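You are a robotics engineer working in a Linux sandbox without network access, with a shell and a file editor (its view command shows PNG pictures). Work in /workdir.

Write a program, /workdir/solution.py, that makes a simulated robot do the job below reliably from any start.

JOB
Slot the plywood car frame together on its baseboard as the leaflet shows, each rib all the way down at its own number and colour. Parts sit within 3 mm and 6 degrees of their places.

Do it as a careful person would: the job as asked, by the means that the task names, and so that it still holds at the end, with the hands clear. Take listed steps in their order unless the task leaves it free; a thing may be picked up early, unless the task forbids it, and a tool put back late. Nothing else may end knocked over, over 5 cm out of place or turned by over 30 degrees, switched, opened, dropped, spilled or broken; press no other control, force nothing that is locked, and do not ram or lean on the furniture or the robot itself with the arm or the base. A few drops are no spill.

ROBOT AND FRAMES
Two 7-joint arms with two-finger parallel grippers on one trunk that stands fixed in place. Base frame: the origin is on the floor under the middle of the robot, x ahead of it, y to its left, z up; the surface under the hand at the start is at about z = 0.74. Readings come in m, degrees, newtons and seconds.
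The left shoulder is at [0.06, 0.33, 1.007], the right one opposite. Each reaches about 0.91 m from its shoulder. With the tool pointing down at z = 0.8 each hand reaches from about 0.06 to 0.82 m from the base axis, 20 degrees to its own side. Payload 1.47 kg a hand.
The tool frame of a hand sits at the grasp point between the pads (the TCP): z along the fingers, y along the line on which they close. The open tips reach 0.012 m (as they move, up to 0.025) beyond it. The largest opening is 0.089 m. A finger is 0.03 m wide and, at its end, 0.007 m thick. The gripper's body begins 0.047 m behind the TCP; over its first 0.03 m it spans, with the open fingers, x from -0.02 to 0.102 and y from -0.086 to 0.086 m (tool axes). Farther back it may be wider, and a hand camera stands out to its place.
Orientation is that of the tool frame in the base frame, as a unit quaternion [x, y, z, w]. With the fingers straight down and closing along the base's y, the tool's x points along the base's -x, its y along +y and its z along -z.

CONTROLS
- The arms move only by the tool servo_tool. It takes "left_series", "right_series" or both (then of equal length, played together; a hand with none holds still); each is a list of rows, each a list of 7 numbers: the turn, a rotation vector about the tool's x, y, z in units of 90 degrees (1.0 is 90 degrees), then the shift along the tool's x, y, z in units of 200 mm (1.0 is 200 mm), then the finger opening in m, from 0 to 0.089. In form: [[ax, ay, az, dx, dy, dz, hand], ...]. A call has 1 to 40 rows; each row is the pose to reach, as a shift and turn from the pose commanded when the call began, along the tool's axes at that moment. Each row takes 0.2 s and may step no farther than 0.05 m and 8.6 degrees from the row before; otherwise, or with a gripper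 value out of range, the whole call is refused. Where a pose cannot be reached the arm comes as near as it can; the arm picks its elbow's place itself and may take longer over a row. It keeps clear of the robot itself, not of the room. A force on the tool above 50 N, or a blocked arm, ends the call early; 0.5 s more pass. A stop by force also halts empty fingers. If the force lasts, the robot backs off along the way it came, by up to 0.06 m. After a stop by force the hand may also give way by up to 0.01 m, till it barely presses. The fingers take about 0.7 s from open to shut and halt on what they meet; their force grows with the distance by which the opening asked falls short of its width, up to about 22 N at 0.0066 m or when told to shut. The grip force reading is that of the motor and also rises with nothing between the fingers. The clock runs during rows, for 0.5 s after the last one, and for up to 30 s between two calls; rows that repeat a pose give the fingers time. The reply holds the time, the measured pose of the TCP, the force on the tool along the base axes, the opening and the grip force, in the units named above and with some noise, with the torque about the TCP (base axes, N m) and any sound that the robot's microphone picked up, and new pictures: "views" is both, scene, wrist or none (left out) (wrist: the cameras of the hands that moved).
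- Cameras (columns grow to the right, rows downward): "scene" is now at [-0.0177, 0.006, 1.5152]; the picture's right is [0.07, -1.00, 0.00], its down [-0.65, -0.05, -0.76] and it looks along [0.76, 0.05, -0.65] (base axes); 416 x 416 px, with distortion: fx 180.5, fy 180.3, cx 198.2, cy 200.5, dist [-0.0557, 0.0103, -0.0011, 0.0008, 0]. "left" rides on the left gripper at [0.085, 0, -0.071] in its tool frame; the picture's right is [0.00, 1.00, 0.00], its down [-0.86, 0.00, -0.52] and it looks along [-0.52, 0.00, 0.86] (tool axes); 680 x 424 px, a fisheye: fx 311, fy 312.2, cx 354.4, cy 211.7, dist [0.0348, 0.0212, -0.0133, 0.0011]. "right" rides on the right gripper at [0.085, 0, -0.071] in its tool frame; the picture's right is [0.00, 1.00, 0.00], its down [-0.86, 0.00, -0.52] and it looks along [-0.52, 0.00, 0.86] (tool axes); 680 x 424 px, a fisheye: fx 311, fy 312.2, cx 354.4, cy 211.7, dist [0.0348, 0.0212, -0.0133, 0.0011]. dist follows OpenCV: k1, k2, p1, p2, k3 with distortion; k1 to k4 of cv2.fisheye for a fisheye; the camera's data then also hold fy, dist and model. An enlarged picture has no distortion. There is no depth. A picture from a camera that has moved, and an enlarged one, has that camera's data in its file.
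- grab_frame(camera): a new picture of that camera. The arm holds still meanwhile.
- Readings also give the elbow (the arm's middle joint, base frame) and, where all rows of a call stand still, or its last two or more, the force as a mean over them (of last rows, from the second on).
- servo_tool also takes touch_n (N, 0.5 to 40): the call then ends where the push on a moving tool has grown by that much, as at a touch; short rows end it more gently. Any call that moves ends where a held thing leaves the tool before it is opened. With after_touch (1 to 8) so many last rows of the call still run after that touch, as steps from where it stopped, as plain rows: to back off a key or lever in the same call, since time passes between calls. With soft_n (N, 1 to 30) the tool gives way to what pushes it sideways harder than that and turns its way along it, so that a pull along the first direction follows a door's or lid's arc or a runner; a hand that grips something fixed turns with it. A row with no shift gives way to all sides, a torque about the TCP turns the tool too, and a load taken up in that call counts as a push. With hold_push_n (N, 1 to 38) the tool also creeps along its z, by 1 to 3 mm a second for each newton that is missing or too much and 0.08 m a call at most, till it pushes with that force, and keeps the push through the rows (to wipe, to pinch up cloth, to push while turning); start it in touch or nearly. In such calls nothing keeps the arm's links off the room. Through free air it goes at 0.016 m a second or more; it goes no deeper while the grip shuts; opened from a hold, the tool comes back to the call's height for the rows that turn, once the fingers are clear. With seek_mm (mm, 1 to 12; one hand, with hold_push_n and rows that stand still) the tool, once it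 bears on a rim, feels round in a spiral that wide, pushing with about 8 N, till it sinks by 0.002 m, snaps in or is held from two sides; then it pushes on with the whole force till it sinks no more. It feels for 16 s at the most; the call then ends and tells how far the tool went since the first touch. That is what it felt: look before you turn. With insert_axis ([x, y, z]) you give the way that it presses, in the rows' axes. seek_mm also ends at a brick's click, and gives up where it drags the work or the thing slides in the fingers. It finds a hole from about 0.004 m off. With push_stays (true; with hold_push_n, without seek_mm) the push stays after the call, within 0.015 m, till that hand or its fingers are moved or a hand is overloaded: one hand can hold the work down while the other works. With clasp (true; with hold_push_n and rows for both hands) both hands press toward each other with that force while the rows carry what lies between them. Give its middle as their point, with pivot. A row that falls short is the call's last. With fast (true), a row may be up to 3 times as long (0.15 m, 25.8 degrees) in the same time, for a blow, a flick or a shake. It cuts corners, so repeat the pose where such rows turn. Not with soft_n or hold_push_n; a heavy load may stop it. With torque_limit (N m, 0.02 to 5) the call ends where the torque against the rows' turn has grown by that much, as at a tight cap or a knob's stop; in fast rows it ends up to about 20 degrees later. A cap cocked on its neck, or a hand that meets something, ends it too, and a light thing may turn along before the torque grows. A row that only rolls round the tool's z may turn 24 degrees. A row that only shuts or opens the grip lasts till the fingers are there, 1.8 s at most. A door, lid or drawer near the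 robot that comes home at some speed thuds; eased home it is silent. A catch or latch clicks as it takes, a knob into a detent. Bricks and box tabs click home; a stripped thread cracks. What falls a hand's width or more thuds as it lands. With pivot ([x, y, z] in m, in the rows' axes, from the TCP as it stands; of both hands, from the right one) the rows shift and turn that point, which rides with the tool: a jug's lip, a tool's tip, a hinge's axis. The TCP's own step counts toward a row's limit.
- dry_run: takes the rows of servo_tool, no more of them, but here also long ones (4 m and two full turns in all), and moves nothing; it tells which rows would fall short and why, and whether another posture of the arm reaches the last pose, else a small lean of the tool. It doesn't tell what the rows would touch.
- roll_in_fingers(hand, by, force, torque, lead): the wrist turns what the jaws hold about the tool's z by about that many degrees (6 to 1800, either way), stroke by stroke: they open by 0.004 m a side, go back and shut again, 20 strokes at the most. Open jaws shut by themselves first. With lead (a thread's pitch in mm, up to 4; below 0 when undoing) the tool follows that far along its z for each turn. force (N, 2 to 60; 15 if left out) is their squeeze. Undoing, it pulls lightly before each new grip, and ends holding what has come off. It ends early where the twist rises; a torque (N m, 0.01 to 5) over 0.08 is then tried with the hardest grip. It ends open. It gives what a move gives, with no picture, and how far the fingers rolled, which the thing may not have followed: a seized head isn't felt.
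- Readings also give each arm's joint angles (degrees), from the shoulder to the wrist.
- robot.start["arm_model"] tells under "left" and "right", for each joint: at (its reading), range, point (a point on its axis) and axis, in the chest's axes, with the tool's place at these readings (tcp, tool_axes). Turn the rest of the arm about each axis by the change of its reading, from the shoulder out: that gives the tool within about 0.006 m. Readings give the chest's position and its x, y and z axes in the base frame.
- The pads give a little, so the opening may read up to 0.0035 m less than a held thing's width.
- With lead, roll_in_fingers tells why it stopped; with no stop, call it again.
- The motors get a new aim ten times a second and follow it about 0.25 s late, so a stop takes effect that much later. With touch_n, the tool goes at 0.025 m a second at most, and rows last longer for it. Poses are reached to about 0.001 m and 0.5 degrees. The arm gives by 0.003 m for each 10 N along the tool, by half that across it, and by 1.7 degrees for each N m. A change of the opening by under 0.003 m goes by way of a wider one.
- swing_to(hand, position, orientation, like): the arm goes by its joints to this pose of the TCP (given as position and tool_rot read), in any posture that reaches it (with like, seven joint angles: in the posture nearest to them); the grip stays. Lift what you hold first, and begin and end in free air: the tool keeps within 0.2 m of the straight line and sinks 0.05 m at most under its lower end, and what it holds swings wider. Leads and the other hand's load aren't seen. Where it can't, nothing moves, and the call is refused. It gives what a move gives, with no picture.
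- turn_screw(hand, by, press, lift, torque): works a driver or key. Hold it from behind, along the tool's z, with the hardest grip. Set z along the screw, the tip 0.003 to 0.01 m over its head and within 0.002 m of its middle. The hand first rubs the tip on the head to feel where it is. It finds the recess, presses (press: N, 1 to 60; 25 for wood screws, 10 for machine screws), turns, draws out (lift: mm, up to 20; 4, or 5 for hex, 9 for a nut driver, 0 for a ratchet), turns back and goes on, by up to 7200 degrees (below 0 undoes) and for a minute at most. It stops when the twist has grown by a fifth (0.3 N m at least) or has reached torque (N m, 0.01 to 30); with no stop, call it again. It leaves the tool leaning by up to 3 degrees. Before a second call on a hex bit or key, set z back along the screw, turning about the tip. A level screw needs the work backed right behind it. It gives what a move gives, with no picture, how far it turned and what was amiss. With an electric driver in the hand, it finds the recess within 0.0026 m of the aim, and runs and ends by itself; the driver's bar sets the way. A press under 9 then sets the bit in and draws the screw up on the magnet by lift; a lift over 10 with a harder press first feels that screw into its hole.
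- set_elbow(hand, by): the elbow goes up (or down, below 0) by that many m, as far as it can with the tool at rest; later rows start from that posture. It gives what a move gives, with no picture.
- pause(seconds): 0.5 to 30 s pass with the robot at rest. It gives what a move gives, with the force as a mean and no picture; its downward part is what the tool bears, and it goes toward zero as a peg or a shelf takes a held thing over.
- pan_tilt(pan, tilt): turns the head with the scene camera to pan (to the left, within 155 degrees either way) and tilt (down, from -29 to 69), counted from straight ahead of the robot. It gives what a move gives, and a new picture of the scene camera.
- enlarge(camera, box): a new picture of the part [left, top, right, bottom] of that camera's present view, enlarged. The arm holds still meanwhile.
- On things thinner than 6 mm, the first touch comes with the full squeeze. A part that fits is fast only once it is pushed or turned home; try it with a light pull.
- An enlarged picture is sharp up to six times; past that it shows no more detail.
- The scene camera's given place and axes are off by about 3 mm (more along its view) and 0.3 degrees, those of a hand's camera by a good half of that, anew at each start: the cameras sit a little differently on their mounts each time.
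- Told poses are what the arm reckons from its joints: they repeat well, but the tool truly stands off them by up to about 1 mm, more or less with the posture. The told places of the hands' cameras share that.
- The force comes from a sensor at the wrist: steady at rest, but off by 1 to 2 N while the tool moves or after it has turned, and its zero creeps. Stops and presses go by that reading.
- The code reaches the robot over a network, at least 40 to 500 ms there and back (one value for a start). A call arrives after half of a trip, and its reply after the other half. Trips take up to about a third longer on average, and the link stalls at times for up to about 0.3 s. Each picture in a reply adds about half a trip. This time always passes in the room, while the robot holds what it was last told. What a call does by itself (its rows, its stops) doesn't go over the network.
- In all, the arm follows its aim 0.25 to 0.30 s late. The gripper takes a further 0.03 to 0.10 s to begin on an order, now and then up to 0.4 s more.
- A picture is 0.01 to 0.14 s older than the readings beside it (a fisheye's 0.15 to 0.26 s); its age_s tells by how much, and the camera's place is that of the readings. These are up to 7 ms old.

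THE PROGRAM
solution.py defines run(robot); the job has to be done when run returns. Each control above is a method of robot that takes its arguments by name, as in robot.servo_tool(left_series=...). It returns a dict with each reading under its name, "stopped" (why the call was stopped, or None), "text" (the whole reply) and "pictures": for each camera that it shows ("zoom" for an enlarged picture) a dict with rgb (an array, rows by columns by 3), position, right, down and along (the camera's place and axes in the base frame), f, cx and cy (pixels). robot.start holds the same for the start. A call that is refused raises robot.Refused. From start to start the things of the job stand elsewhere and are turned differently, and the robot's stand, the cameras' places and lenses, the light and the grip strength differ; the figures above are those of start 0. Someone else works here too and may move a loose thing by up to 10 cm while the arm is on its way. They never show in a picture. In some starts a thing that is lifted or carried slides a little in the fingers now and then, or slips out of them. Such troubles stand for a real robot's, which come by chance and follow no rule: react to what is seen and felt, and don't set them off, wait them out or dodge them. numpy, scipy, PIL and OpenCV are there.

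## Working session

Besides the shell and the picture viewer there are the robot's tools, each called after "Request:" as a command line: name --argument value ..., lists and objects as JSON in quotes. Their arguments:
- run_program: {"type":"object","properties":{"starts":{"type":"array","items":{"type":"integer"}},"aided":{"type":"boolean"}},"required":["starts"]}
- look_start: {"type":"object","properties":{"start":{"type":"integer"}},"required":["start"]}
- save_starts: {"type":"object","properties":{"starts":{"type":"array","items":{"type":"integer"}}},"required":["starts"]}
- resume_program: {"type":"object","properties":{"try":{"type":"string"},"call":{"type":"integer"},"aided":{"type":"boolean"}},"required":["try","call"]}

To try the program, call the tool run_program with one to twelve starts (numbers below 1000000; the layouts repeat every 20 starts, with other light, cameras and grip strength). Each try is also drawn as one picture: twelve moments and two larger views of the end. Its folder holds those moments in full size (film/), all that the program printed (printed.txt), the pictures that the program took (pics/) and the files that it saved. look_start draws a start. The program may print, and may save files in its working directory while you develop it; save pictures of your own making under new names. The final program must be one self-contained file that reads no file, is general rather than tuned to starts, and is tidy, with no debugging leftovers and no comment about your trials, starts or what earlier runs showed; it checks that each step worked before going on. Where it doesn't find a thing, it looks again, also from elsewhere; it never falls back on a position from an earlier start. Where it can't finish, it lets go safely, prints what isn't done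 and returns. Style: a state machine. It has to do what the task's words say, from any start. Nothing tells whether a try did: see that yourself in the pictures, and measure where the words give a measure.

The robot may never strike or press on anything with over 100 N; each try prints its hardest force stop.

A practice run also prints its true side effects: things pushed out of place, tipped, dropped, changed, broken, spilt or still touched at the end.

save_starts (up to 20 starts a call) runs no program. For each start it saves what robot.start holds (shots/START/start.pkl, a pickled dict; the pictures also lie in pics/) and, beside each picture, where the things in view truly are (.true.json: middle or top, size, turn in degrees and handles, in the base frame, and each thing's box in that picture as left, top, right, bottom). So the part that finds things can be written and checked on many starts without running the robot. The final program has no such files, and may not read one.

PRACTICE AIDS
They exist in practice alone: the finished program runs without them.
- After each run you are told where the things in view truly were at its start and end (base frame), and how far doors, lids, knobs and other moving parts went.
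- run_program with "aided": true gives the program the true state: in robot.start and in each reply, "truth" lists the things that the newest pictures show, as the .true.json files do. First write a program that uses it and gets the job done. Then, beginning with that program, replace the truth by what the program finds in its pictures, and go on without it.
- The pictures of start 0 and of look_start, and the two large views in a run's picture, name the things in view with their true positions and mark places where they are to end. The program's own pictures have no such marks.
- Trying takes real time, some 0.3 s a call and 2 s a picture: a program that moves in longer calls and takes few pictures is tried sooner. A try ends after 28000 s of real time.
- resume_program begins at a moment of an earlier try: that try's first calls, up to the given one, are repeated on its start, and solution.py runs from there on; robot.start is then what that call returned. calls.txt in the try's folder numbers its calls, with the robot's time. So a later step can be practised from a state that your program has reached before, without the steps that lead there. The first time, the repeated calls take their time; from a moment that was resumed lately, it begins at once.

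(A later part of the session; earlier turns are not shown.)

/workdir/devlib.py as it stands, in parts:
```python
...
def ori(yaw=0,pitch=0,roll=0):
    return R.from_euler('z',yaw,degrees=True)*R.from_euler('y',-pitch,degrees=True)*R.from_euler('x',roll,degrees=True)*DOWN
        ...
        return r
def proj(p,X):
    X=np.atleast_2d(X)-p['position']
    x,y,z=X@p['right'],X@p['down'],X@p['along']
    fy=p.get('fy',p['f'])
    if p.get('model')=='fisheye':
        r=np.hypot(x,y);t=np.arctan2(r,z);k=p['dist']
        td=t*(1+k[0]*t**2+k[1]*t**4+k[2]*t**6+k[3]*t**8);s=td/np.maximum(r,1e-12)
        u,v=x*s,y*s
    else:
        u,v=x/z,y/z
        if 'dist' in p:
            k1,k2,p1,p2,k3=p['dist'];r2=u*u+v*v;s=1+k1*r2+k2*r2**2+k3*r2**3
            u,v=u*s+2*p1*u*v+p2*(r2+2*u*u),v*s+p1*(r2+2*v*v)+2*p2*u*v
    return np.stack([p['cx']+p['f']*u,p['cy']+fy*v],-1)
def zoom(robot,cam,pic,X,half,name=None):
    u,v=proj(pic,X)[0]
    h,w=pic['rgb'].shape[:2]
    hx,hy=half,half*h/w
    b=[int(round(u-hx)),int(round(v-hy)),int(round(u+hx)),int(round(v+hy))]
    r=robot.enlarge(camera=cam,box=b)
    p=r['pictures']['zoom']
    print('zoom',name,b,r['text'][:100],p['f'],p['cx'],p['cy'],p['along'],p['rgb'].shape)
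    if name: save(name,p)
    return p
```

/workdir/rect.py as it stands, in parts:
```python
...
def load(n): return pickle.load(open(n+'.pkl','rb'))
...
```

```bash
mkdir -p /workdir/src && cd /workdir && cat > src/geom.py <<'E'
# ---------------------------------------------------------------- poses

def pose(position=(0.0, 0.0, 0.0), turn=(0.0, 0.0, 0.0)):
    """A 4 x 4 pose from a position and a rotation vector in radians."""
    matrix = np.eye(4)
    matrix[:3, :3] = cv2.Rodrigues(np.asarray(turn, float))[0]
    matrix[:3, 3] = position
    return matrix


def level(x, y, z, yaw=0.0):
    return pose((x, y, z), (0.0, 0.0, yaw))


def inv(matrix):
    result = np.eye(4)
    result[:3, :3] = matrix[:3, :3].T
    result[:3, 3] = -matrix[:3, :3].T @ matrix[:3, 3]
    return result


def apply(matrix, points):
    return np.asarray(points, float) @ matrix[:3, :3].T + matrix[:3, 3]


def moved(matrix, shift):
    """The pose shifted along the base axes."""
    return pose(shift) @ matrix


def raised(matrix, height):
    return moved(matrix, (0.0, 0.0, height))


def at_height(matrix, z):
    return raised(matrix, z - matrix[2, 3])


def turn_of(matrix):
    return Rotation.from_matrix(matrix[:3, :3]).as_rotvec()


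def yaw_of(matrix):
    return math.atan2(matrix[1, 0], matrix[0, 0])


def gap(a, b):
    """Distance (m) and angle (degrees) between two poses."""
    return np.linalg.norm(a[:3, 3] - b[:3, 3]), math.degrees(np.linalg.norm(turn_of(inv(a) @ b)))


def between(a, b, share):
    result = a @ pose(turn=turn_of(inv(a) @ b) * share)
    result[:3, 3] = a[:3, 3] + share * (b[:3, 3] - a[:3, 3])
    return result


def pointing_down(position, yaw_deg, lean_deg=0.0):
    """A tool pose with the fingers down.

    At yaw 0 the camera is on the far side of the hand. A lean tips the wrist away from the camera.
    """
    return (pose(position, (0.0, 0.0, math.radians(yaw_deg)))
            @ pose(turn=(0.0, -math.radians(lean_deg), 0.0)) @ pose(turn=(math.pi, 0.0, 0.0)))
E
cat > src/arm.py <<'E'
# ---------------------------------------------------------------- arms

class Kinematics:
    """Forward and inverse kinematics of one arm, from the model that the robot gives."""

    def __init__(self, start, side):
        model = start["arm_model"][side]
        chest, axes = np.array(start["chest position"]), np.array(start["chest axes"])
        self.home = np.radians(model["at"])
        self.limits = np.radians(model["range"])
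        self.points = np.array(model["point"]) @ axes + chest
        self.axes = np.array(model["axis"]) @ axes
        self.axes /= np.linalg.norm(self.axes, axis=1)[:, None]
        self.tool = pose(np.array(model["tcp"]) @ axes + chest)
        self.tool[:3, :3] = Rotation.from_matrix((np.array(model["tool_axes"]) @ axes).T).as_matrix()

    def forward(self, joints):
        """The tool's pose, and a point on each joint's axis with that axis."""
        chain, points, axes = np.eye(4), [], []
        for point, axis, angle in zip(self.points, self.axes, joints - self.home):
            points.append(chain[:3, :3] @ point + chain[:3, 3])
            axes.append(chain[:3, :3] @ axis)
            link = pose(turn=axis * angle)
            link[:3, 3] = point - link[:3, :3] @ point
            chain = chain @ link
        return chain @ self.tool, np.array(points), np.array(axes)

    def inverse(self, target):
        """Joint angles with the elbow straight over the line of reach, or None if out of easy reach."""
        reach = target[:3, 3] - 0.25 * target[:3, 2] - self.points[0]
        bearing = math.atan2(reach[1], reach[0])
        spin = (bearing - yaw_of(target) + math.pi) % (2 * math.pi) - math.pi
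        sense = np.sign(self.axes[0][2])
        joints = np.array([bearing * sense, 0.4, 0.0, 1.5, 0.0, 1.0, spin * sense])
        for _ in range(40):
            tool, points, axes = self.forward(joints)
            error = np.r_[target[:3, 3] - tool[:3, 3], 0.3 * turn_of(target @ inv(tool))]
            if np.linalg.norm(error) < 1e-4:
                inside = np.all((joints > self.limits[:, 0] + 0.1) & (joints < self.limits[:, 1] - 0.1))
                return joints if inside and joints[3] > LEAST_ELBOW_BEND else None
            jacobian = np.vstack([np.cross(axes, tool[:3, 3] - points).T, 0.3 * axes.T])
            jacobian[:, 2] = 0.0
            step = jacobian.T @ np.linalg.solve(jacobian @ jacobian.T + 1e-5 * np.eye(6), error)
            joints = joints + step * min(1.0, 0.4 / np.abs(step).max())
        return None


class Arm:
    """One arm: keeps track of its commanded pose and turns paths into rows."""

    def __init__(self, robot, side):
        self.robot, self.side = robot, side
        self.outward = 1.0 if side == "left" else -1.0
        self.kinematics = Kinematics(robot.start, side)
        self.opening = OPEN_WIDE
        self.read(robot.start)
        self.aim = self.pose.copy()

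    def read(self, reply):
        self.pose = pose(reply[self.side + "_position"],
                         Rotation.from_quat(reply[self.side + "_tool_rot"]).as_rotvec())
        self.force = np.array(reply[self.side + "_wrist_force"])
        self.torque = np.array(reply[self.side + "_torque"])
        self.width = reply[self.side + "_grip_width"]
        self.joints = np.radians(reply[self.side + "_joint angles"])

    def reaches(self, *targets):
        return all(self.kinematics.inverse(target) is not None for target in targets)

    def elbow_tilt(self):
        """How far the plane of upper arm and forearm leans from upright, in degrees."""
        return abs(math.degrees(math.asin(self.kinematics.forward(self.joints)[2][3][2])))

    def swing(self, target):
        """Goes by the joints, through free air, to the posture that keeps the elbow tucked in."""
        joints = self.kinematics.inverse(target)
        if joints is None:
            raise Trouble(f"the {self.side} arm cannot reach its next place")
        reply = self.robot.swing_to(
            hand=self.side, position=target[:3, 3].tolist(), like=np.degrees(joints).tolist(),
            orientation=Rotation.from_matrix(target[:3, :3]).as_quat().tolist())
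        self.read(reply)
        self.aim = self.pose.copy() if reply["stopped"] else target.copy()
        if reply["stopped"]:
            raise Trouble(f"the {self.side} arm was stopped: {reply['stopped']}")

    def steps(self, legs):
        """The poses of the rows along straight legs, each given as (pose, longest row)."""
        poses, last = [], self.aim
        for target, stride in legs:
            distance, angle = gap(last, target)
            count = max(1, math.ceil(max(distance / stride, angle / 7.0) - 1e-6))
            poses += [between(last, target, (k + 1) / count) for k in range(count)]
            last = target
        return poses

    def play(self, poses, **options):
        """Runs rows through the poses. Returns False if the robot stopped them early."""
        for first in range(0, len(poses), 40):
            batch, back = poses[first:first + 40], inv(self.aim)
            rows = [[*(turn_of(back @ p) / (math.pi / 2)).tolist(), *((back @ p)[:3, 3] / 0.2).tolist(),
                     self.opening] for p in batch]
            reply = self.robot.servo_tool(**{self.side + "_series": rows}, **options)
            self.read(reply)
            if reply["stopped"]:
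                if "on the row's line" in reply["stopped"]:
                    self.aim = self.nearest_on([self.aim] + batch)
                else:
                    self.aim = self.pose.copy()
                return False
            self.aim = batch[-1].copy()
        return True

    def nearest_on(self, poses):
        """The pose along the rows that lies nearest to where the tool is."""
        found = []
        for a, b in zip(poses, poses[1:]):
            line = b[:3, 3] - a[:3, 3]
            share = (self.pose[:3, 3] - a[:3, 3]) @ line / max(line @ line, 1e-12)
            found.append(between(a, b, min(1.0, max(0.0, share))))
        return min(found, key=lambda p: np.linalg.norm(p[:3, 3] - self.pose[:3, 3]))

    def move(self, *targets, stride=FREE_STRIDE, opening=None):
        """Goes through free air by way of the poses, easing into the last one."""
        if opening is not None:
            self.opening = opening
        poses = self.steps([(target, stride) for target in targets])
        before = poses[-2] if len(poses) > 1 else self.aim
        if gap(before, poses[-1])[0] > 0.012:
            poses.insert(-1, between(before, poses[-1], 0.75))
        if not self.play(poses):
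            raise Trouble(f"the {self.side} arm was stopped on its way")
        distance, angle = gap(self.aim, self.pose)
        if distance > 0.003 or angle > 1.2:
            self.aim = self.pose.copy()

    def feel(self, legs, force):
        """Goes along the legs till the push grows by that force. Returns True at a touch."""
        return not self.play(self.steps(legs), touch_n=force)

    def grip(self, opening):
        self.opening = opening
        self.play([self.aim])
E
cat > src/head0.py <<'E'
import math
import cv2
import numpy as np
from scipy.spatial.transform import Rotation
LEAST_ELBOW_BEND = math.radians(30)
OPEN_WIDE = 0.089
FREE_STRIDE = 0.045
class Trouble(Exception): pass
E
cat > src/aided0.py <<'E'
import pickle
from devzoom import *
NAMES=['red','orange','yellow','green','teal','blue','purple','black']
TOPS=[.054,.065,.076,.095,.101,.098,.083,.072]
class Spy:
    def __init__(s,robot): s.robot=robot;s.start=robot.start;s.last=robot.start;s.Refused=robot.Refused
    def __getattr__(s,n):
        def call(**kw):
            r=getattr(s.robot,n)(**kw)
            if 'clock' in r: s.last=r
            if r.get('stopped') and 'as was asked' not in r['stopped']: print('   STOP',r['stopped'])
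            for l in r['text'].split('\n'):
                if not l.startswith(('clock','left_','right_','chest','head','left joints','right joints','stopped')) and 'times; it has' not in l: print('   TEXT',l)
            return r
        return call
def run(robot):
    np.set_printoptions(precision=4,suppress=True,linewidth=200)
    robot=Spy(robot)
    arms={h:Arm(robot,h) for h in('left','right')}
    def shot(a,name,X=None,half=None):
        r=robot.grab_frame(camera=a.side);a.read(r);p=r['pictures'][a.side];p['tool']=a.pose;p['truth']=r['truth'];p['side']=a.side;p['aim']=a.aim
        pickle.dump(p,open(name+'.pkl','wb'))
        if X is not None:
            u,v=proj(p,X)[0];b=[int(u-half),int(v-half),int(u+half),int(v+half)]
            z=robot.enlarge(camera=a.side,box=b)['pictures']['zoom'];z.update(tool=a.pose,truth=r['truth'],side=a.side)
            pickle.dump(z,open(name+'_z.pkl','wb'))
        return p
    def truth(name,near):
        c=[e for e in robot.last['truth'] if name in e['name']]
        return min(c,key=lambda e:np.linalg.norm(np.array(e['centre'])-near)) if c else None
    def log(a,tag,name=None):
        e=truth(name,a.pose[:3,3]) if name else None
        k=a.kinematics.forward(a.joints)
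        print(f"{robot.last['clock']:.1f} {a.side[0]} {tag} p={a.pose[:3,3]} err={np.round(1e3*(a.pose-a.aim)[:3,3],1)} F={a.force} w={a.width} tilt={a.elbow_tilt():.0f} ey={k[1][3][1]:.3f}",
              '' if e is None else f"| {np.round(1e3*(np.array(e['centre'])-a.pose[:3,3]))} yaw {e['yaw']} tilt {e['tilt']} foot {e['foot_top_z'][0]}")
    T=robot.start['truth']
    e=[e for e in T if 'side' in e['name']];bx,by=e[0]['centre'][0]-.153,(e[0]['centre'][1]+e[1]['centre'][1])/2
    WATCH=abs(bx-.55)+abs(by-.005)<.01
    park={h:(bx-0.02,by+a.outward*0.30,0.98) for h,a in arms.items()}
    for h,a in arms.items():
        a.swing(pointing_down((min(bx,0.55)+0.02,by+a.outward*0.27,0.98),0));shot(a,h+'_viewA');log(a,'viewA')
    jobs=[('side',level(bx+.153,by+.19,.752,-np.pi/2),level(bx-.034,by,.764,-np.pi/2),.0995,.008,0),
          ('side',level(bx+.153,by-.19,.752,-np.pi/2),level(bx+.034,by,.764,-np.pi/2),.0995,.008,0)]
    for i,n in enumerate(NAMES):
        e=[e for e in T if n in e['name']][0]
        jobs.append((n,level(*e['centre'][:2],.752),level(bx,by-.14+.04*i,.772),e['size'][2],TOPS[i]-.008,i))
    for j,(n,P,Q,h,entry,i) in enumerate(jobs):
        tag=f'{j}{n}'
        side='left' if P[1,3]>by else 'right';a=arms[side];other=arms['right' if side=='left' else 'left']
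        up=-0.004 if n=='side' else (0.006 if j<4 else 0.0)
        yaw=(0 if side=='left' else 180) if n=='side' else 0
        clear=0.862 if n=='side' else 0.880
        for lean in range(0,56,5):
            G=pointing_down((0,0,h+up),yaw,lean)
            lift=[P@G,raised(P@G,0.03),moved(raised(P@G,clear-.752),(-0.02*(n=='side'),0,0))]
            if a.reaches(*lift,raised(P@G,0.06),raised(Q@G,max(entry+0.008,clear-Q[2,3])),Q@G):break
        print('=====',tag,side,'lean',lean)
        pre=raised(P@G,0.06)
        if pre[2,3]<0.895: pre=at_height(pre,0.895)
        high=at_height(pre,max(pre[2,3],0.93))
        if gap(a.aim,pre)[1]>60 or a.elbow_tilt()>6:
            hi=at_height(pre,0.97);hi[:2,3]=park[side][:2]
            a.swing(hi)
        a.move(high,pre,opening=0.018)
        shot(a,tag+'_pre');log(a,'pre',n)
        if a.feel([(raised(P@G,0.035),0.006),(P@G,0.005)],4): print('TOUCH on the way down')
        a.grip(0.0);log(a,'closed',n)
        shot(a,tag+'_held',apply(a.pose,(0.035,0,0.01)),125)
        a.move(*lift[1:],stride=0.025);log(a,'lifted',n)
        hover=raised(Q@G,entry+0.008)
        a.move(raised(Q@G,max(entry+0.008,clear-Q[2,3])),hover,stride=0.035);log(a,'hover',n)
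        shot(a,tag+'_hover',apply(a.pose,(0.035,0,0.01)),125);log(a,'hover',n)
        if WATCH:
            c=apply(hover@inv(G),(0,0,h/2))
            if n=='side':
                pass
            else:
                w=pointing_down(c+(0,other.outward*0.13,0.05),90*other.outward,-35)
                other.swing(moved(w,(0,other.outward*0.1,0.05)));other.move(w,opening=0.089)
                shot(other,tag+'_watch',c,105)
                other.move(moved(w,(0,other.outward*0.15,0.05)))
        legs=[(raised(Q@G,entry+0.002),0.004),(raised(Q@G,entry-0.006),0.0025)]
        if n!='side': legs+=[(raised(Q@G,0.023),0.005),(raised(Q@G,0.016),0.0025),(raised(Q@G,0.003),0.005)]
        legs+=[(raised(Q@G,-0.008),0.0025)]
        t=a.feel(legs,4);log(a,f'down {t} left {1e3*(a.pose[2,3]-(Q@G)[2,3]):.1f}',n)
        a.grip(0.018)
        out=at_height(a.aim,a.aim[2,3]+0.06)
        a.move(out,stride=0.03);shot(a,tag+'_out');log(a,'out',n)
        nxt=jobs[j+1][1] if j+1<len(jobs) else None
        end=at_height(out,0.95);end[:2,3]=park[side][:2]
        if nxt is None or (nxt[1,3]>by)!=(side=='left'): a.move(at_height(out,max(out[2,3],0.92)),end)
        elif out[2,3]<0.92: a.move(at_height(out,0.92))
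E
python3 - <<'E'
import re
dv=open('devlib.py').read();pr=dv[dv.index('def proj'):dv.index('def zoom')]
s=''.join(open('src/'+f).read()+'\n' for f in ('head0.py','geom.py','arm.py','aided0.py')).replace('from devzoom import *',pr)
open('solution.py','w').write(s)
E
cat > t0.py <<'E'
from solution import *
import devlib,time
st=pickle.load(open('shots/4/start.pkl','rb'))
print(np.round(pointing_down((0,0,0),0,20)[:3,:3],2));print(np.round(devlib.ori(180,0).as_matrix(),2))
for h in('left','right'):
    k=Kinematics(st,h)
    for yaw,lean in((0,0),(90,0),(-90,0),(0,30),(90,-35),(-90,-35)):
        t=time.time();q=k.inverse(pointing_down((0.55,0.2 if h=='left' else -0.1,0.95),yaw,lean));print(h,yaw,lean,None if q is None else np.round(np.degrees(q)),round(time.time()-t,3))
E
python3 t0.py
```

```text
[[ 0.94 -0.    0.34]
 [ 0.   -1.   -0.  ]
 [ 0.34  0.   -0.94]]
[[ 1. -0.  0.]
 [-0. -1.  0.]
 [-0.  0. -1.]]
left 0 0 [ 15.   8.   0. 110.  -0.  62.  15.] 0.001
left 90 0 [ 15.   8.   0. 110.  -0.  62. 105.] 0.001
left -90 0 [ 15.   8.   0. 110.  -0.  62. -75.] 0.001
left 0 30 [ 16.  -7.   0. 139. -23.  20.  35.] 0.001
left 90 -35 [  1.   7.   0. 116.  40.  62.  70.] 0.001
left -90 -35 [ 29.  20.   0.  97. -31.  83. -52.] 0.001
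right 0 0 [ 25.  14.   0. 102.   0.  64.  25.] 0.001
right 90 0 [ 25.  14.   0. 102.   0.  64. -65.] 0.001
right -90 0 [ 25.  14.   0. 102.   0.  64. 115.] 0.001
right 0 30 [ 27.   0.   0. 129. -31.  27.  52.] 0.001
right 90 -35 [ 37.  31.   0.  80. -27.  92. -48.] 0.001
right -90 -35 [ 14.   9.   0. 114.  43.  55.  79.] 0.001
```

```bash
cd /workdir && ls -la . src runs && cat src/head0.py src/geom.py src/arm.py
```

```text
.:
total 76
drwxr-xr-x  8 agent agent  4096 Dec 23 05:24 .
drwxr-xr-x 22 root  root   4096 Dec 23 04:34 ..
-rw-r--r--  1 agent agent  2400 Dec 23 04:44 devlib.py
-rw-r--r--  1 agent agent  2044 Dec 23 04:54 devlib2.py
-rw-r--r--  1 agent agent  1596 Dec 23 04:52 kin.py
drwxr-xr-x  2 agent agent  4096 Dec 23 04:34 pics
-rw-r--r--  1 agent agent  1469 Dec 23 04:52 reach.py
-rw-r--r--  1 agent agent  1008 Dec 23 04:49 rect.py
drwxr-xr-x  9 agent agent  4096 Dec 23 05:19 runs
drwxr-xr-x 22 agent agent  4096 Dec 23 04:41 shots
-rw-r--r--  1 agent agent 15050 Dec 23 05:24 solution.py
drwxr-xr-x  2 agent agent  4096 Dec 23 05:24 src
drwxr-xr-x  3 agent agent  4096 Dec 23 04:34 start0
-rw-r--r--  1 agent agent   496 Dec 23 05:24 t0.py
-rw-r--r--  1 agent agent   701 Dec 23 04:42 tab.py
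drwxr-xr-x  2 agent agent  4096 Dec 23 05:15 v

runs:
total 36
drwxr-xr-x 9 agent agent 4096 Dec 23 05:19 .
drwxr-xr-x 8 agent agent 4096 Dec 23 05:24 ..
drwxr-xr-x 3 agent agent 4096 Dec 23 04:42 002_start1
drwxr-xr-x 4 agent agent 4096 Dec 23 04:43 003_start1
drwxr-xr-x 4 agent agent 4096 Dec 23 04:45 004_start1
drwxr-xr-x 4 agent agent 4096 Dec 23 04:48 005_start3
drwxr-xr-x 4 agent agent 4096 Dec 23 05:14 006_start3
drwxr-xr-x 4 agent agent 4096 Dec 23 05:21 007_start3
drwxr-xr-x 4 agent agent 4096 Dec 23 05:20 007_start6

src:
total 32
drwxr-xr-x 2 agent agent 4096 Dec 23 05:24 .
drwxr-xr-x 8 agent agent 4096 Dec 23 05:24 ..
-rw-r--r-- 1 agent agent 5468 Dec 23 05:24 aided0.py
-rw-r--r-- 1 agent agent 7057 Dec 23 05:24 arm.py
-rw-r--r-- 1 agent agent 1778 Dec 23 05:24 geom.py
-rw-r--r-- 1 agent agent  192 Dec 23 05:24 head0.py
import math
import cv2
import numpy as np
from scipy.spatial.transform import Rotation
LEAST_ELBOW_BEND = math.radians(30)
OPEN_WIDE = 0.089
FREE_STRIDE = 0.045
class Trouble(Exception): pass
# ---------------------------------------------------------------- poses

def pose(position=(0.0, 0.0, 0.0), turn=(0.0, 0.0, 0.0)):
    """A 4 x 4 pose from a position and a rotation vector in radians."""
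    matrix = np.eye(4)
    matrix[:3, :3] = cv2.Rodrigues(np.asarray(turn, float))[0]
    matrix[:3, 3] = position
    return matrix


def level(x, y, z, yaw=0.0):
    return pose((x, y, z), (0.0, 0.0, yaw))


def inv(matrix):
    result = np.eye(4)
    result[:3, :3] = matrix[:3, :3].T
    result[:3, 3] = -matrix[:3, :3].T @ matrix[:3, 3]
    return result


def apply(matrix, points):
    return np.asarray(points, float) @ matrix[:3, :3].T + matrix[:3, 3]


def moved(matrix, shift):
    """The pose shifted along the base axes."""
    return pose(shift) @ matrix


def raised(matrix, height):
    return moved(matrix, (0.0, 0.0, height))


def at_height(matrix, z):
    return raised(matrix, z - matrix[2, 3])


def turn_of(matrix):
    return Rotation.from_matrix(matrix[:3, :3]).as_rotvec()


def yaw_of(matrix):
    return math.atan2(matrix[1, 0], matrix[0, 0])


def gap(a, b):
    """Distance (m) and angle (degrees) between two poses."""
    return np.linalg.norm(a[:3, 3] - b[:3, 3]), math.degrees(np.linalg.norm(turn_of(inv(a) @ b)))


def between(a, b, share):
    result = a @ pose(turn=turn_of(inv(a) @ b) * share)
    result[:3, 3] = a[:3, 3] + share * (b[:3, 3] - a[:3, 3])
    return result


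def pointing_down(position, yaw_deg, lean_deg=0.0):
    """A tool pose with the fingers down.

    At yaw 0 the camera is on the far side of the hand. A lean tips the wrist away from the camera.
    """
    return (pose(position, (0.0, 0.0, math.radians(yaw_deg)))
            @ pose(turn=(0.0, -math.radians(lean_deg), 0.0)) @ pose(turn=(math.pi, 0.0, 0.0)))
# ---------------------------------------------------------------- arms

class Kinematics:
    """Forward and inverse kinematics of one arm, from the model that the robot gives."""

    def __init__(self, start, side):
        model = start["arm_model"][side]
        chest, axes = np.array(start["chest position"]), np.array(start["chest axes"])
        self.home = np.radians(model["at"])
        self.limits = np.radians(model["range"])
        self.points = np.array(model["point"]) @ axes + chest
        self.axes = np.array(model["axis"]) @ axes
        self.axes /= np.linalg.norm(self.axes, axis=1)[:, None]
        self.tool = pose(np.array(model["tcp"]) @ axes + chest)
        self.tool[:3, :3] = Rotation.from_matrix((np.array(model["tool_axes"]) @ axes).T).as_matrix()

    def forward(self, joints):
        """The tool's pose, and a point on each joint's axis with that axis."""
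        chain, points, axes = np.eye(4), [], []
        for point, axis, angle in zip(self.points, self.axes, joints - self.home):
            points.append(chain[:3, :3] @ point + chain[:3, 3])
            axes.append(chain[:3, :3] @ axis)
            link = pose(turn=axis * angle)
            link[:3, 3] = point - link[:3, :3] @ point
            chain = chain @ link
        return chain @ self.tool, np.array(points), np.array(axes)

    def inverse(self, target):
        """Joint angles with the elbow straight over the line of reach, or None if out of easy reach."""
        reach = target[:3, 3] - 0.25 * target[:3, 2] - self.points[0]
        bearing = math.atan2(reach[1], reach[0])
        spin = (bearing - yaw_of(target) + math.pi) % (2 * math.pi) - math.pi
        sense = np.sign(self.axes[0][2])
        joints = np.array([bearing * sense, 0.4, 0.0, 1.5, 0.0, 1.0, spin * sense])
        for _ in range(40):
            tool, points, axes = self.forward(joints)
            error = np.r_[target[:3, 3] - tool[:3, 3], 0.3 * turn_of(target @ inv(tool))]
            if np.linalg.norm(error) < 1e-4:
                inside = np.all((joints > self.limits[:, 0] + 0.1) & (joints < self.limits[:, 1] - 0.1))
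                return joints if inside and joints[3] > LEAST_ELBOW_BEND else None
            jacobian = np.vstack([np.cross(axes, tool[:3, 3] - points).T, 0.3 * axes.T])
            jacobian[:, 2] = 0.0
            step = jacobian.T @ np.linalg.solve(jacobian @ jacobian.T + 1e-5 * np.eye(6), error)
            joints = joints + step * min(1.0, 0.4 / np.abs(step).max())
        return None


class Arm:
    """One arm: keeps track of its commanded pose and turns paths into rows."""

    def __init__(self, robot, side):
        self.robot, self.side = robot, side
        self.outward = 1.0 if side == "left" else -1.0
        self.kinematics = Kinematics(robot.start, side)
        self.opening = OPEN_WIDE
        self.read(robot.start)
        self.aim = self.pose.copy()

    def read(self, reply):
        self.pose = pose(reply[self.side + "_position"],
                         Rotation.from_quat(reply[self.side + "_tool_rot"]).as_rotvec())
        self.force = np.array(reply[self.side + "_wrist_force"])
        self.torque = np.array(reply[self.side + "_torque"])
        self.width = reply[self.side + "_grip_width"]
        self.joints = np.radians(reply[self.side + "_joint angles"])

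    def reaches(self, *targets):
        return all(self.kinematics.inverse(target) is not None for target in targets)

    def elbow_tilt(self):
        """How far the plane of upper arm and forearm leans from upright, in degrees."""
        return abs(math.degrees(math.asin(self.kinematics.forward(self.joints)[2][3][2])))

    def swing(self, target):
        """Goes by the joints, through free air, to the posture that keeps the elbow tucked in."""
        joints = self.kinematics.inverse(target)
        if joints is None:
            raise Trouble(f"the {self.side} arm cannot reach its next place")
        reply = self.robot.swing_to(
            hand=self.side, position=target[:3, 3].tolist(), like=np.degrees(joints).tolist(),
            orientation=Rotation.from_matrix(target[:3, :3]).as_quat().tolist())
        self.read(reply)
        self.aim = self.pose.copy() if reply["stopped"] else target.copy()
        if reply["stopped"]:
            raise Trouble(f"the {self.side} arm was stopped: {reply['stopped']}")

    def steps(self, legs):
        """The poses of the rows along straight legs, each given as (pose, longest row)."""
        poses, last = [], self.aim
        for target, stride in legs:
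            distance, angle = gap(last, target)
            count = max(1, math.ceil(max(distance / stride, angle / 7.0) - 1e-6))
            poses += [between(last, target, (k + 1) / count) for k in range(count)]
            last = target
        return poses

    def play(self, poses, **options):
        """Runs rows through the poses. Returns False if the robot stopped them early."""
        for first in range(0, len(poses), 40):
            batch, back = poses[first:first + 40], inv(self.aim)
            rows = [[*(turn_of(back @ p) / (math.pi / 2)).tolist(), *((back @ p)[:3, 3] / 0.2).tolist(),
                     self.opening] for p in batch]
            reply = self.robot.servo_tool(**{self.side + "_series": rows}, **options)
            self.read(reply)
            if reply["stopped"]:
                if "on the row's line" in reply["stopped"]:
                    self.aim = self.nearest_on([self.aim] + batch)
                else:
                    self.aim = self.pose.copy()
                return False
            self.aim = batch[-1].copy()
        return True

    def nearest_on(self, poses):
        """The pose along the rows that lies nearest to where the tool is."""
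        found = []
        for a, b in zip(poses, poses[1:]):
            line = b[:3, 3] - a[:3, 3]
            share = (self.pose[:3, 3] - a[:3, 3]) @ line / max(line @ line, 1e-12)
            found.append(between(a, b, min(1.0, max(0.0, share))))
        return min(found, key=lambda p: np.linalg.norm(p[:3, 3] - self.pose[:3, 3]))

    def move(self, *targets, stride=FREE_STRIDE, opening=None):
        """Goes through free air by way of the poses, easing into the last one."""
        if opening is not None:
            self.opening = opening
        poses = self.steps([(target, stride) for target in targets])
        before = poses[-2] if len(poses) > 1 else self.aim
        if gap(before, poses[-1])[0] > 0.012:
            poses.insert(-1, between(before, poses[-1], 0.75))
        if not self.play(poses):
            raise Trouble(f"the {self.side} arm was stopped on its way")
        distance, angle = gap(self.aim, self.pose)
        if distance > 0.003 or angle > 1.2:
            self.aim = self.pose.copy()

    def feel(self, legs, force):
        """Goes along the legs till the push grows by that force. Returns True at a touch."""
        return not self.play(self.steps(legs), touch_n=force)

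    def grip(self, opening):
        self.opening = opening
        self.play([self.aim])
```

```bash
cd /workdir && cat src/aided0.py devlib.py rect.py
```

```text
import pickle
from devzoom import *
NAMES=['red','orange','yellow','green','teal','blue','purple','black']
TOPS=[.054,.065,.076,.095,.101,.098,.083,.072]
class Spy:
    def __init__(s,robot): s.robot=robot;s.start=robot.start;s.last=robot.start;s.Refused=robot.Refused
    def __getattr__(s,n):
        def call(**kw):
            r=getattr(s.robot,n)(**kw)
            if 'clock' in r: s.last=r
            if r.get('stopped') and 'as was asked' not in r['stopped']: print('   STOP',r['stopped'])
            for l in r['text'].split('\n'):
                if not l.startswith(('clock','left_','right_','chest','head','left joints','right joints','stopped')) and 'times; it has' not in l: print('   TEXT',l)
            return r
        return call
def run(robot):
    np.set_printoptions(precision=4,suppress=True,linewidth=200)
    robot=Spy(robot)
    arms={h:Arm(robot,h) for h in('left','right')}
    def shot(a,name,X=None,half=None):
        r=robot.grab_frame(camera=a.side);a.read(r);p=r['pictures'][a.side];p['tool']=a.pose;p['truth']=r['truth'];p['side']=a.side;p['aim']=a.aim
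        pickle.dump(p,open(name+'.pkl','wb'))
        if X is not None:
            u,v=proj(p,X)[0];b=[int(u-half),int(v-half),int(u+half),int(v+half)]
            z=robot.enlarge(camera=a.side,box=b)['pictures']['zoom'];z.update(tool=a.pose,truth=r['truth'],side=a.side)
            pickle.dump(z,open(name+'_z.pkl','wb'))
        return p
    def truth(name,near):
        c=[e for e in robot.last['truth'] if name in e['name']]
        return min(c,key=lambda e:np.linalg.norm(np.array(e['centre'])-near)) if c else None
    def log(a,tag,name=None):
        e=truth(name,a.pose[:3,3]) if name else None
        k=a.kinematics.forward(a.joints)
        print(f"{robot.last['clock']:.1f} {a.side[0]} {tag} p={a.pose[:3,3]} err={np.round(1e3*(a.pose-a.aim)[:3,3],1)} F={a.force} w={a.width} tilt={a.elbow_tilt():.0f} ey={k[1][3][1]:.3f}",
              '' if e is None else f"| {np.round(1e3*(np.array(e['centre'])-a.pose[:3,3]))} yaw {e['yaw']} tilt {e['tilt']} foot {e['foot_top_z'][0]}")
    T=robot.start['truth']
    e=[e for e in T if 'side' in e['name']];bx,by=e[0]['centre'][0]-.153,(e[0]['centre'][1]+e[1]['centre'][1])/2
    WATCH=abs(bx-.55)+abs(by-.005)<.01
    park={h:(bx-0.02,by+a.outward*0.30,0.98) for h,a in arms.items()}
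    for h,a in arms.items():
        a.swing(pointing_down((min(bx,0.55)+0.02,by+a.outward*0.27,0.98),0));shot(a,h+'_viewA');log(a,'viewA')
    jobs=[('side',level(bx+.153,by+.19,.752,-np.pi/2),level(bx-.034,by,.764,-np.pi/2),.0995,.008,0),
          ('side',level(bx+.153,by-.19,.752,-np.pi/2),level(bx+.034,by,.764,-np.pi/2),.0995,.008,0)]
    for i,n in enumerate(NAMES):
        e=[e for e in T if n in e['name']][0]
        jobs.append((n,level(*e['centre'][:2],.752),level(bx,by-.14+.04*i,.772),e['size'][2],TOPS[i]-.008,i))
    for j,(n,P,Q,h,entry,i) in enumerate(jobs):
        tag=f'{j}{n}'
        side='left' if P[1,3]>by else 'right';a=arms[side];other=arms['right' if side=='left' else 'left']
        up=-0.004 if n=='side' else (0.006 if j<4 else 0.0)
        yaw=(0 if side=='left' else 180) if n=='side' else 0
        clear=0.862 if n=='side' else 0.880
        for lean in range(0,56,5):
            G=pointing_down((0,0,h+up),yaw,lean)
            lift=[P@G,raised(P@G,0.03),moved(raised(P@G,clear-.752),(-0.02*(n=='side'),0,0))]
            if a.reaches(*lift,raised(P@G,0.06),raised(Q@G,max(entry+0.008,clear-Q[2,3])),Q@G):break
        print('=====',tag,side,'lean',lean)
        pre=raised(P@G,0.06)
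        if pre[2,3]<0.895: pre=at_height(pre,0.895)
        high=at_height(pre,max(pre[2,3],0.93))
        if gap(a.aim,pre)[1]>60 or a.elbow_tilt()>6:
            hi=at_height(pre,0.97);hi[:2,3]=park[side][:2]
            a.swing(hi)
        a.move(high,pre,opening=0.018)
        shot(a,tag+'_pre');log(a,'pre',n)
        if a.feel([(raised(P@G,0.035),0.006),(P@G,0.005)],4): print('TOUCH on the way down')
        a.grip(0.0);log(a,'closed',n)
        shot(a,tag+'_held',apply(a.pose,(0.035,0,0.01)),125)
        a.move(*lift[1:],stride=0.025);log(a,'lifted',n)
        hover=raised(Q@G,entry+0.008)
        a.move(raised(Q@G,max(entry+0.008,clear-Q[2,3])),hover,stride=0.035);log(a,'hover',n)
        shot(a,tag+'_hover',apply(a.pose,(0.035,0,0.01)),125);log(a,'hover',n)
        if WATCH:
            c=apply(hover@inv(G),(0,0,h/2))
            if n=='side':
                pass
            else:
                w=pointing_down(c+(0,other.outward*0.13,0.05),90*other.outward,-35)
                other.swing(moved(w,(0,other.outward*0.1,0.05)));other.move(w,opening=0.089)
                shot(other,tag+'_watch',c,105)
                other.move(moved(w,(0,other.outward*0.15,0.05)))
        legs=[(raised(Q@G,entry+0.002),0.004),(raised(Q@G,entry-0.006),0.0025)]
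        if n!='side': legs+=[(raised(Q@G,0.023),0.005),(raised(Q@G,0.016),0.0025),(raised(Q@G,0.003),0.005)]
        legs+=[(raised(Q@G,-0.008),0.0025)]
        t=a.feel(legs,4);log(a,f'down {t} left {1e3*(a.pose[2,3]-(Q@G)[2,3]):.1f}',n)
        a.grip(0.018)
        out=at_height(a.aim,a.aim[2,3]+0.06)
        a.move(out,stride=0.03);shot(a,tag+'_out');log(a,'out',n)
        nxt=jobs[j+1][1] if j+1<len(jobs) else None
        end=at_height(out,0.95);end[:2,3]=park[side][:2]
        if nxt is None or (nxt[1,3]>by)!=(side=='left'): a.move(at_height(out,max(out[2,3],0.92)),end)
        elif out[2,3]<0.92: a.move(at_height(out,0.92))
import numpy as np, cv2, pickle
from scipy.spatial.transform import Rotation as R
DOWN=R.from_quat([0,1,0,0])
def save(n,p):
    cv2.imwrite(n+'.png',p['rgb'][...,::-1])
    pickle.dump(p,open(n+'.pkl','wb'))
def ori(yaw=0,pitch=0,roll=0):
    return R.from_euler('z',yaw,degrees=True)*R.from_euler('y',-pitch,degrees=True)*R.from_euler('x',roll,degrees=True)*DOWN
class Arm:
    def __init__(s,robot,hand):
        s.robot=robot;s.hand=hand;s.sync(robot.start);s.grip=min(0.089,robot.start[hand+'_grip_width'])
    def sync(s,r):
        s.p=np.array(r[s.hand+'_position']);s.R=R.from_quat(r[s.hand+'_tool_rot'])
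    def go(s,p,rot=None,grip=None,step=0.03,ang=7,hold=1,**kw):
        p=np.array(p,float);rot=s.R if rot is None else rot
        if grip is not None: s.grip=grip
        d=s.R.inv().apply(p-s.p);w=(s.R.inv()*rot).as_rotvec()
        n=max(1,int(np.ceil(max(np.linalg.norm(d)/step,np.degrees(np.linalg.norm(w))/ang))))
        rows=[list(w*(i+1)/n/(np.pi/2))+list(d*(i+1)/n/0.2)+[s.grip] for i in range(n)]
        rows+=[rows[-1]]*hold
        r=s.robot.servo_tool(**{s.hand+'_series':[[float(v) for v in x] for x in rows]},**kw)
        if r['stopped']: print('STOPPED',r['stopped']);s.sync(r)
        else: s.p=p;s.R=rot
        h=s.hand
        print(h,'go',np.round(p,4),'->',r[h+'_position'],'F',r[h+'_wrist_force'],'w',r[h+'_grip_width'],'q',r[h+'_joint angles'],'elb',r[h+'_elbow'],'t',r['clock'])
        return r
def proj(p,X):
    X=np.atleast_2d(X)-p['position']
    x,y,z=X@p['right'],X@p['down'],X@p['along']
    fy=p.get('fy',p['f'])
    if p.get('model')=='fisheye':
        r=np.hypot(x,y);t=np.arctan2(r,z);k=p['dist']
        td=t*(1+k[0]*t**2+k[1]*t**4+k[2]*t**6+k[3]*t**8);s=td/np.maximum(r,1e-12)
        u,v=x*s,y*s
    else:
        u,v=x/z,y/z
        if 'dist' in p:
            k1,k2,p1,p2,k3=p['dist'];r2=u*u+v*v;s=1+k1*r2+k2*r2**2+k3*r2**3
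            u,v=u*s+2*p1*u*v+p2*(r2+2*u*u),v*s+p1*(r2+2*v*v)+2*p2*u*v
    return np.stack([p['cx']+p['f']*u,p['cy']+fy*v],-1)
def zoom(robot,cam,pic,X,half,name=None):
    u,v=proj(pic,X)[0]
    h,w=pic['rgb'].shape[:2]
    hx,hy=half,half*h/w
    b=[int(round(u-hx)),int(round(v-hy)),int(round(u+hx)),int(round(v+hy))]
    r=robot.enlarge(camera=cam,box=b)
    p=r['pictures']['zoom']
    print('zoom',name,b,r['text'][:100],p['f'],p['cx'],p['cy'],p['along'],p['rgb'].shape)
    if name: save(name,p)
    return p
from devlib import *
def load(n): return pickle.load(open(n+'.pkl','rb'))
def rect(p,O,U,V,ur,vr,res):
    us=np.arange(ur[0],ur[1],res);vs=np.arange(vr[1],vr[0],-res)
    uu,vv=np.meshgrid(us,vs)
    X=np.array(O)+uu.reshape(-1,1)*np.array(U)+vv.reshape(-1,1)*np.array(V)
    q=proj(p,X).astype(np.float32).reshape(len(vs),len(us),2)
    return cv2.remap(p['rgb'][...,::-1],q[...,0],q[...,1],cv2.INTER_CUBIC)
def grid(im,ur,vr,res,step=0.01):
    im=im.copy()
    for u in np.arange(np.ceil(ur[0]/step)*step,ur[1],step):
        x=int(round((u-ur[0])/res));ov=im.copy();cv2.line(ov,(x,0),(x,im.shape[0]),(0,255,255),1);im=cv2.addWeighted(im,.75,ov,.25,0)
        cv2.putText(im,f'{u*1000:.0f}',(x+1,10),0,0.35,(255,255,255),1)
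    for v in np.arange(np.ceil(vr[0]/step)*step,vr[1],step):
        y=int(round((vr[1]-v)/res));ov=im.copy();cv2.line(ov,(0,y),(im.shape[1],y),(0,255,255),1);im=cv2.addWeighted(im,.75,ov,.25,0)
        cv2.putText(im,f'{v*1000:.0f}',(0,y-1),0,0.35,(255,255,255),1)
    return im
```

Request:
run_program --starts '[3]' --aided true

```text
start 3: the program crashed; ended at 4 s after 2 calls; force stops 0; side effects: none; picture: runs/008_start3/film.png
truly, at the start (base frame, m): side profile middle [0.703, 0.195, 0.803], turned -90.0 degrees; side profile middle [0.703, -0.185, 0.803], turned -90.0 degrees; red taped rib middle [0.585, 0.295, 0.775], turned 0.0 degrees; orange taped rib middle [0.585, -0.33, 0.78], turned 0.0 degrees; yellow taped rib middle [0.585, -0.24, 0.784], turned 0.0 degrees; green taped rib middle [0.585, 0.385, 0.796], turned 0.0 degrees; teal taped rib middle [0.585, -0.285, 0.8], turned 0.0 degrees; blue taped rib middle [0.585, 0.25, 0.797], turned 0.0 degrees; purple taped rib middle [0.585, -0.375, 0.789], turned 0.0 degrees; black taped rib middle [0.585, 0.34, 0.784], turned 0.0 degrees; grooved baseboard middle [0.55, 0.005, 0.762], turned -90.0 degrees; frame board middle [0.585, 0.005, 0.752], turned -90.0 degrees
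truly, at the end (base frame, m): side profile middle [0.703, 0.195, 0.803], turned -90.0 degrees; side profile middle [0.703, -0.185, 0.803], turned -90.0 degrees; red taped rib middle [0.585, 0.295, 0.775], turned 0.0 degrees; orange taped rib middle [0.585, -0.33, 0.78], turned 0.0 degrees; yellow taped rib middle [0.585, -0.24, 0.784], turned 0.0 degrees; green taped rib middle [0.585, 0.385, 0.796], turned 0.0 degrees; teal taped rib middle [0.585, -0.285, 0.8], turned 0.0 degrees; blue taped rib middle [0.585, 0.25, 0.797], turned 0.0 degrees; purple taped rib middle [0.585, -0.375, 0.789], turned 0.0 degrees; black taped rib middle [0.585, 0.34, 0.784], turned 0.0 degrees; grooved baseboard middle [0.55, 0.005, 0.762], turned -90.0 degrees; frame board middle [0.585, 0.005, 0.752], turned -90.0 degrees
   TEXT taken
Traceback (most recent call last):
  File "solution.py", line 273, in run
    a.swing(pointing_down((min(bx,0.55)+0.02,by+a.outward*0.27,0.98),0));shot(a,h+'_viewA');log(a,'viewA')
                                                                         ~~~~^^^^^^^^^^^^^^
  File "solution.py", line 253, in shot
    r=robot.grab_frame(camera=a.side);a.read(r);p=r['pictures'][a.side];p['tool']=a.pose;p['truth']=r['truth'];p['side']=a.side;p['aim']=a.aim
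                                      ~~~~~~^^^
  File "solution.py", line 134, in read
    self.pose = pose(reply[self.side + "_position"],
                     ~~~~~^^^^^^^^^^^^^^^^^^^^^^^^^
KeyError: 'left_position'
```

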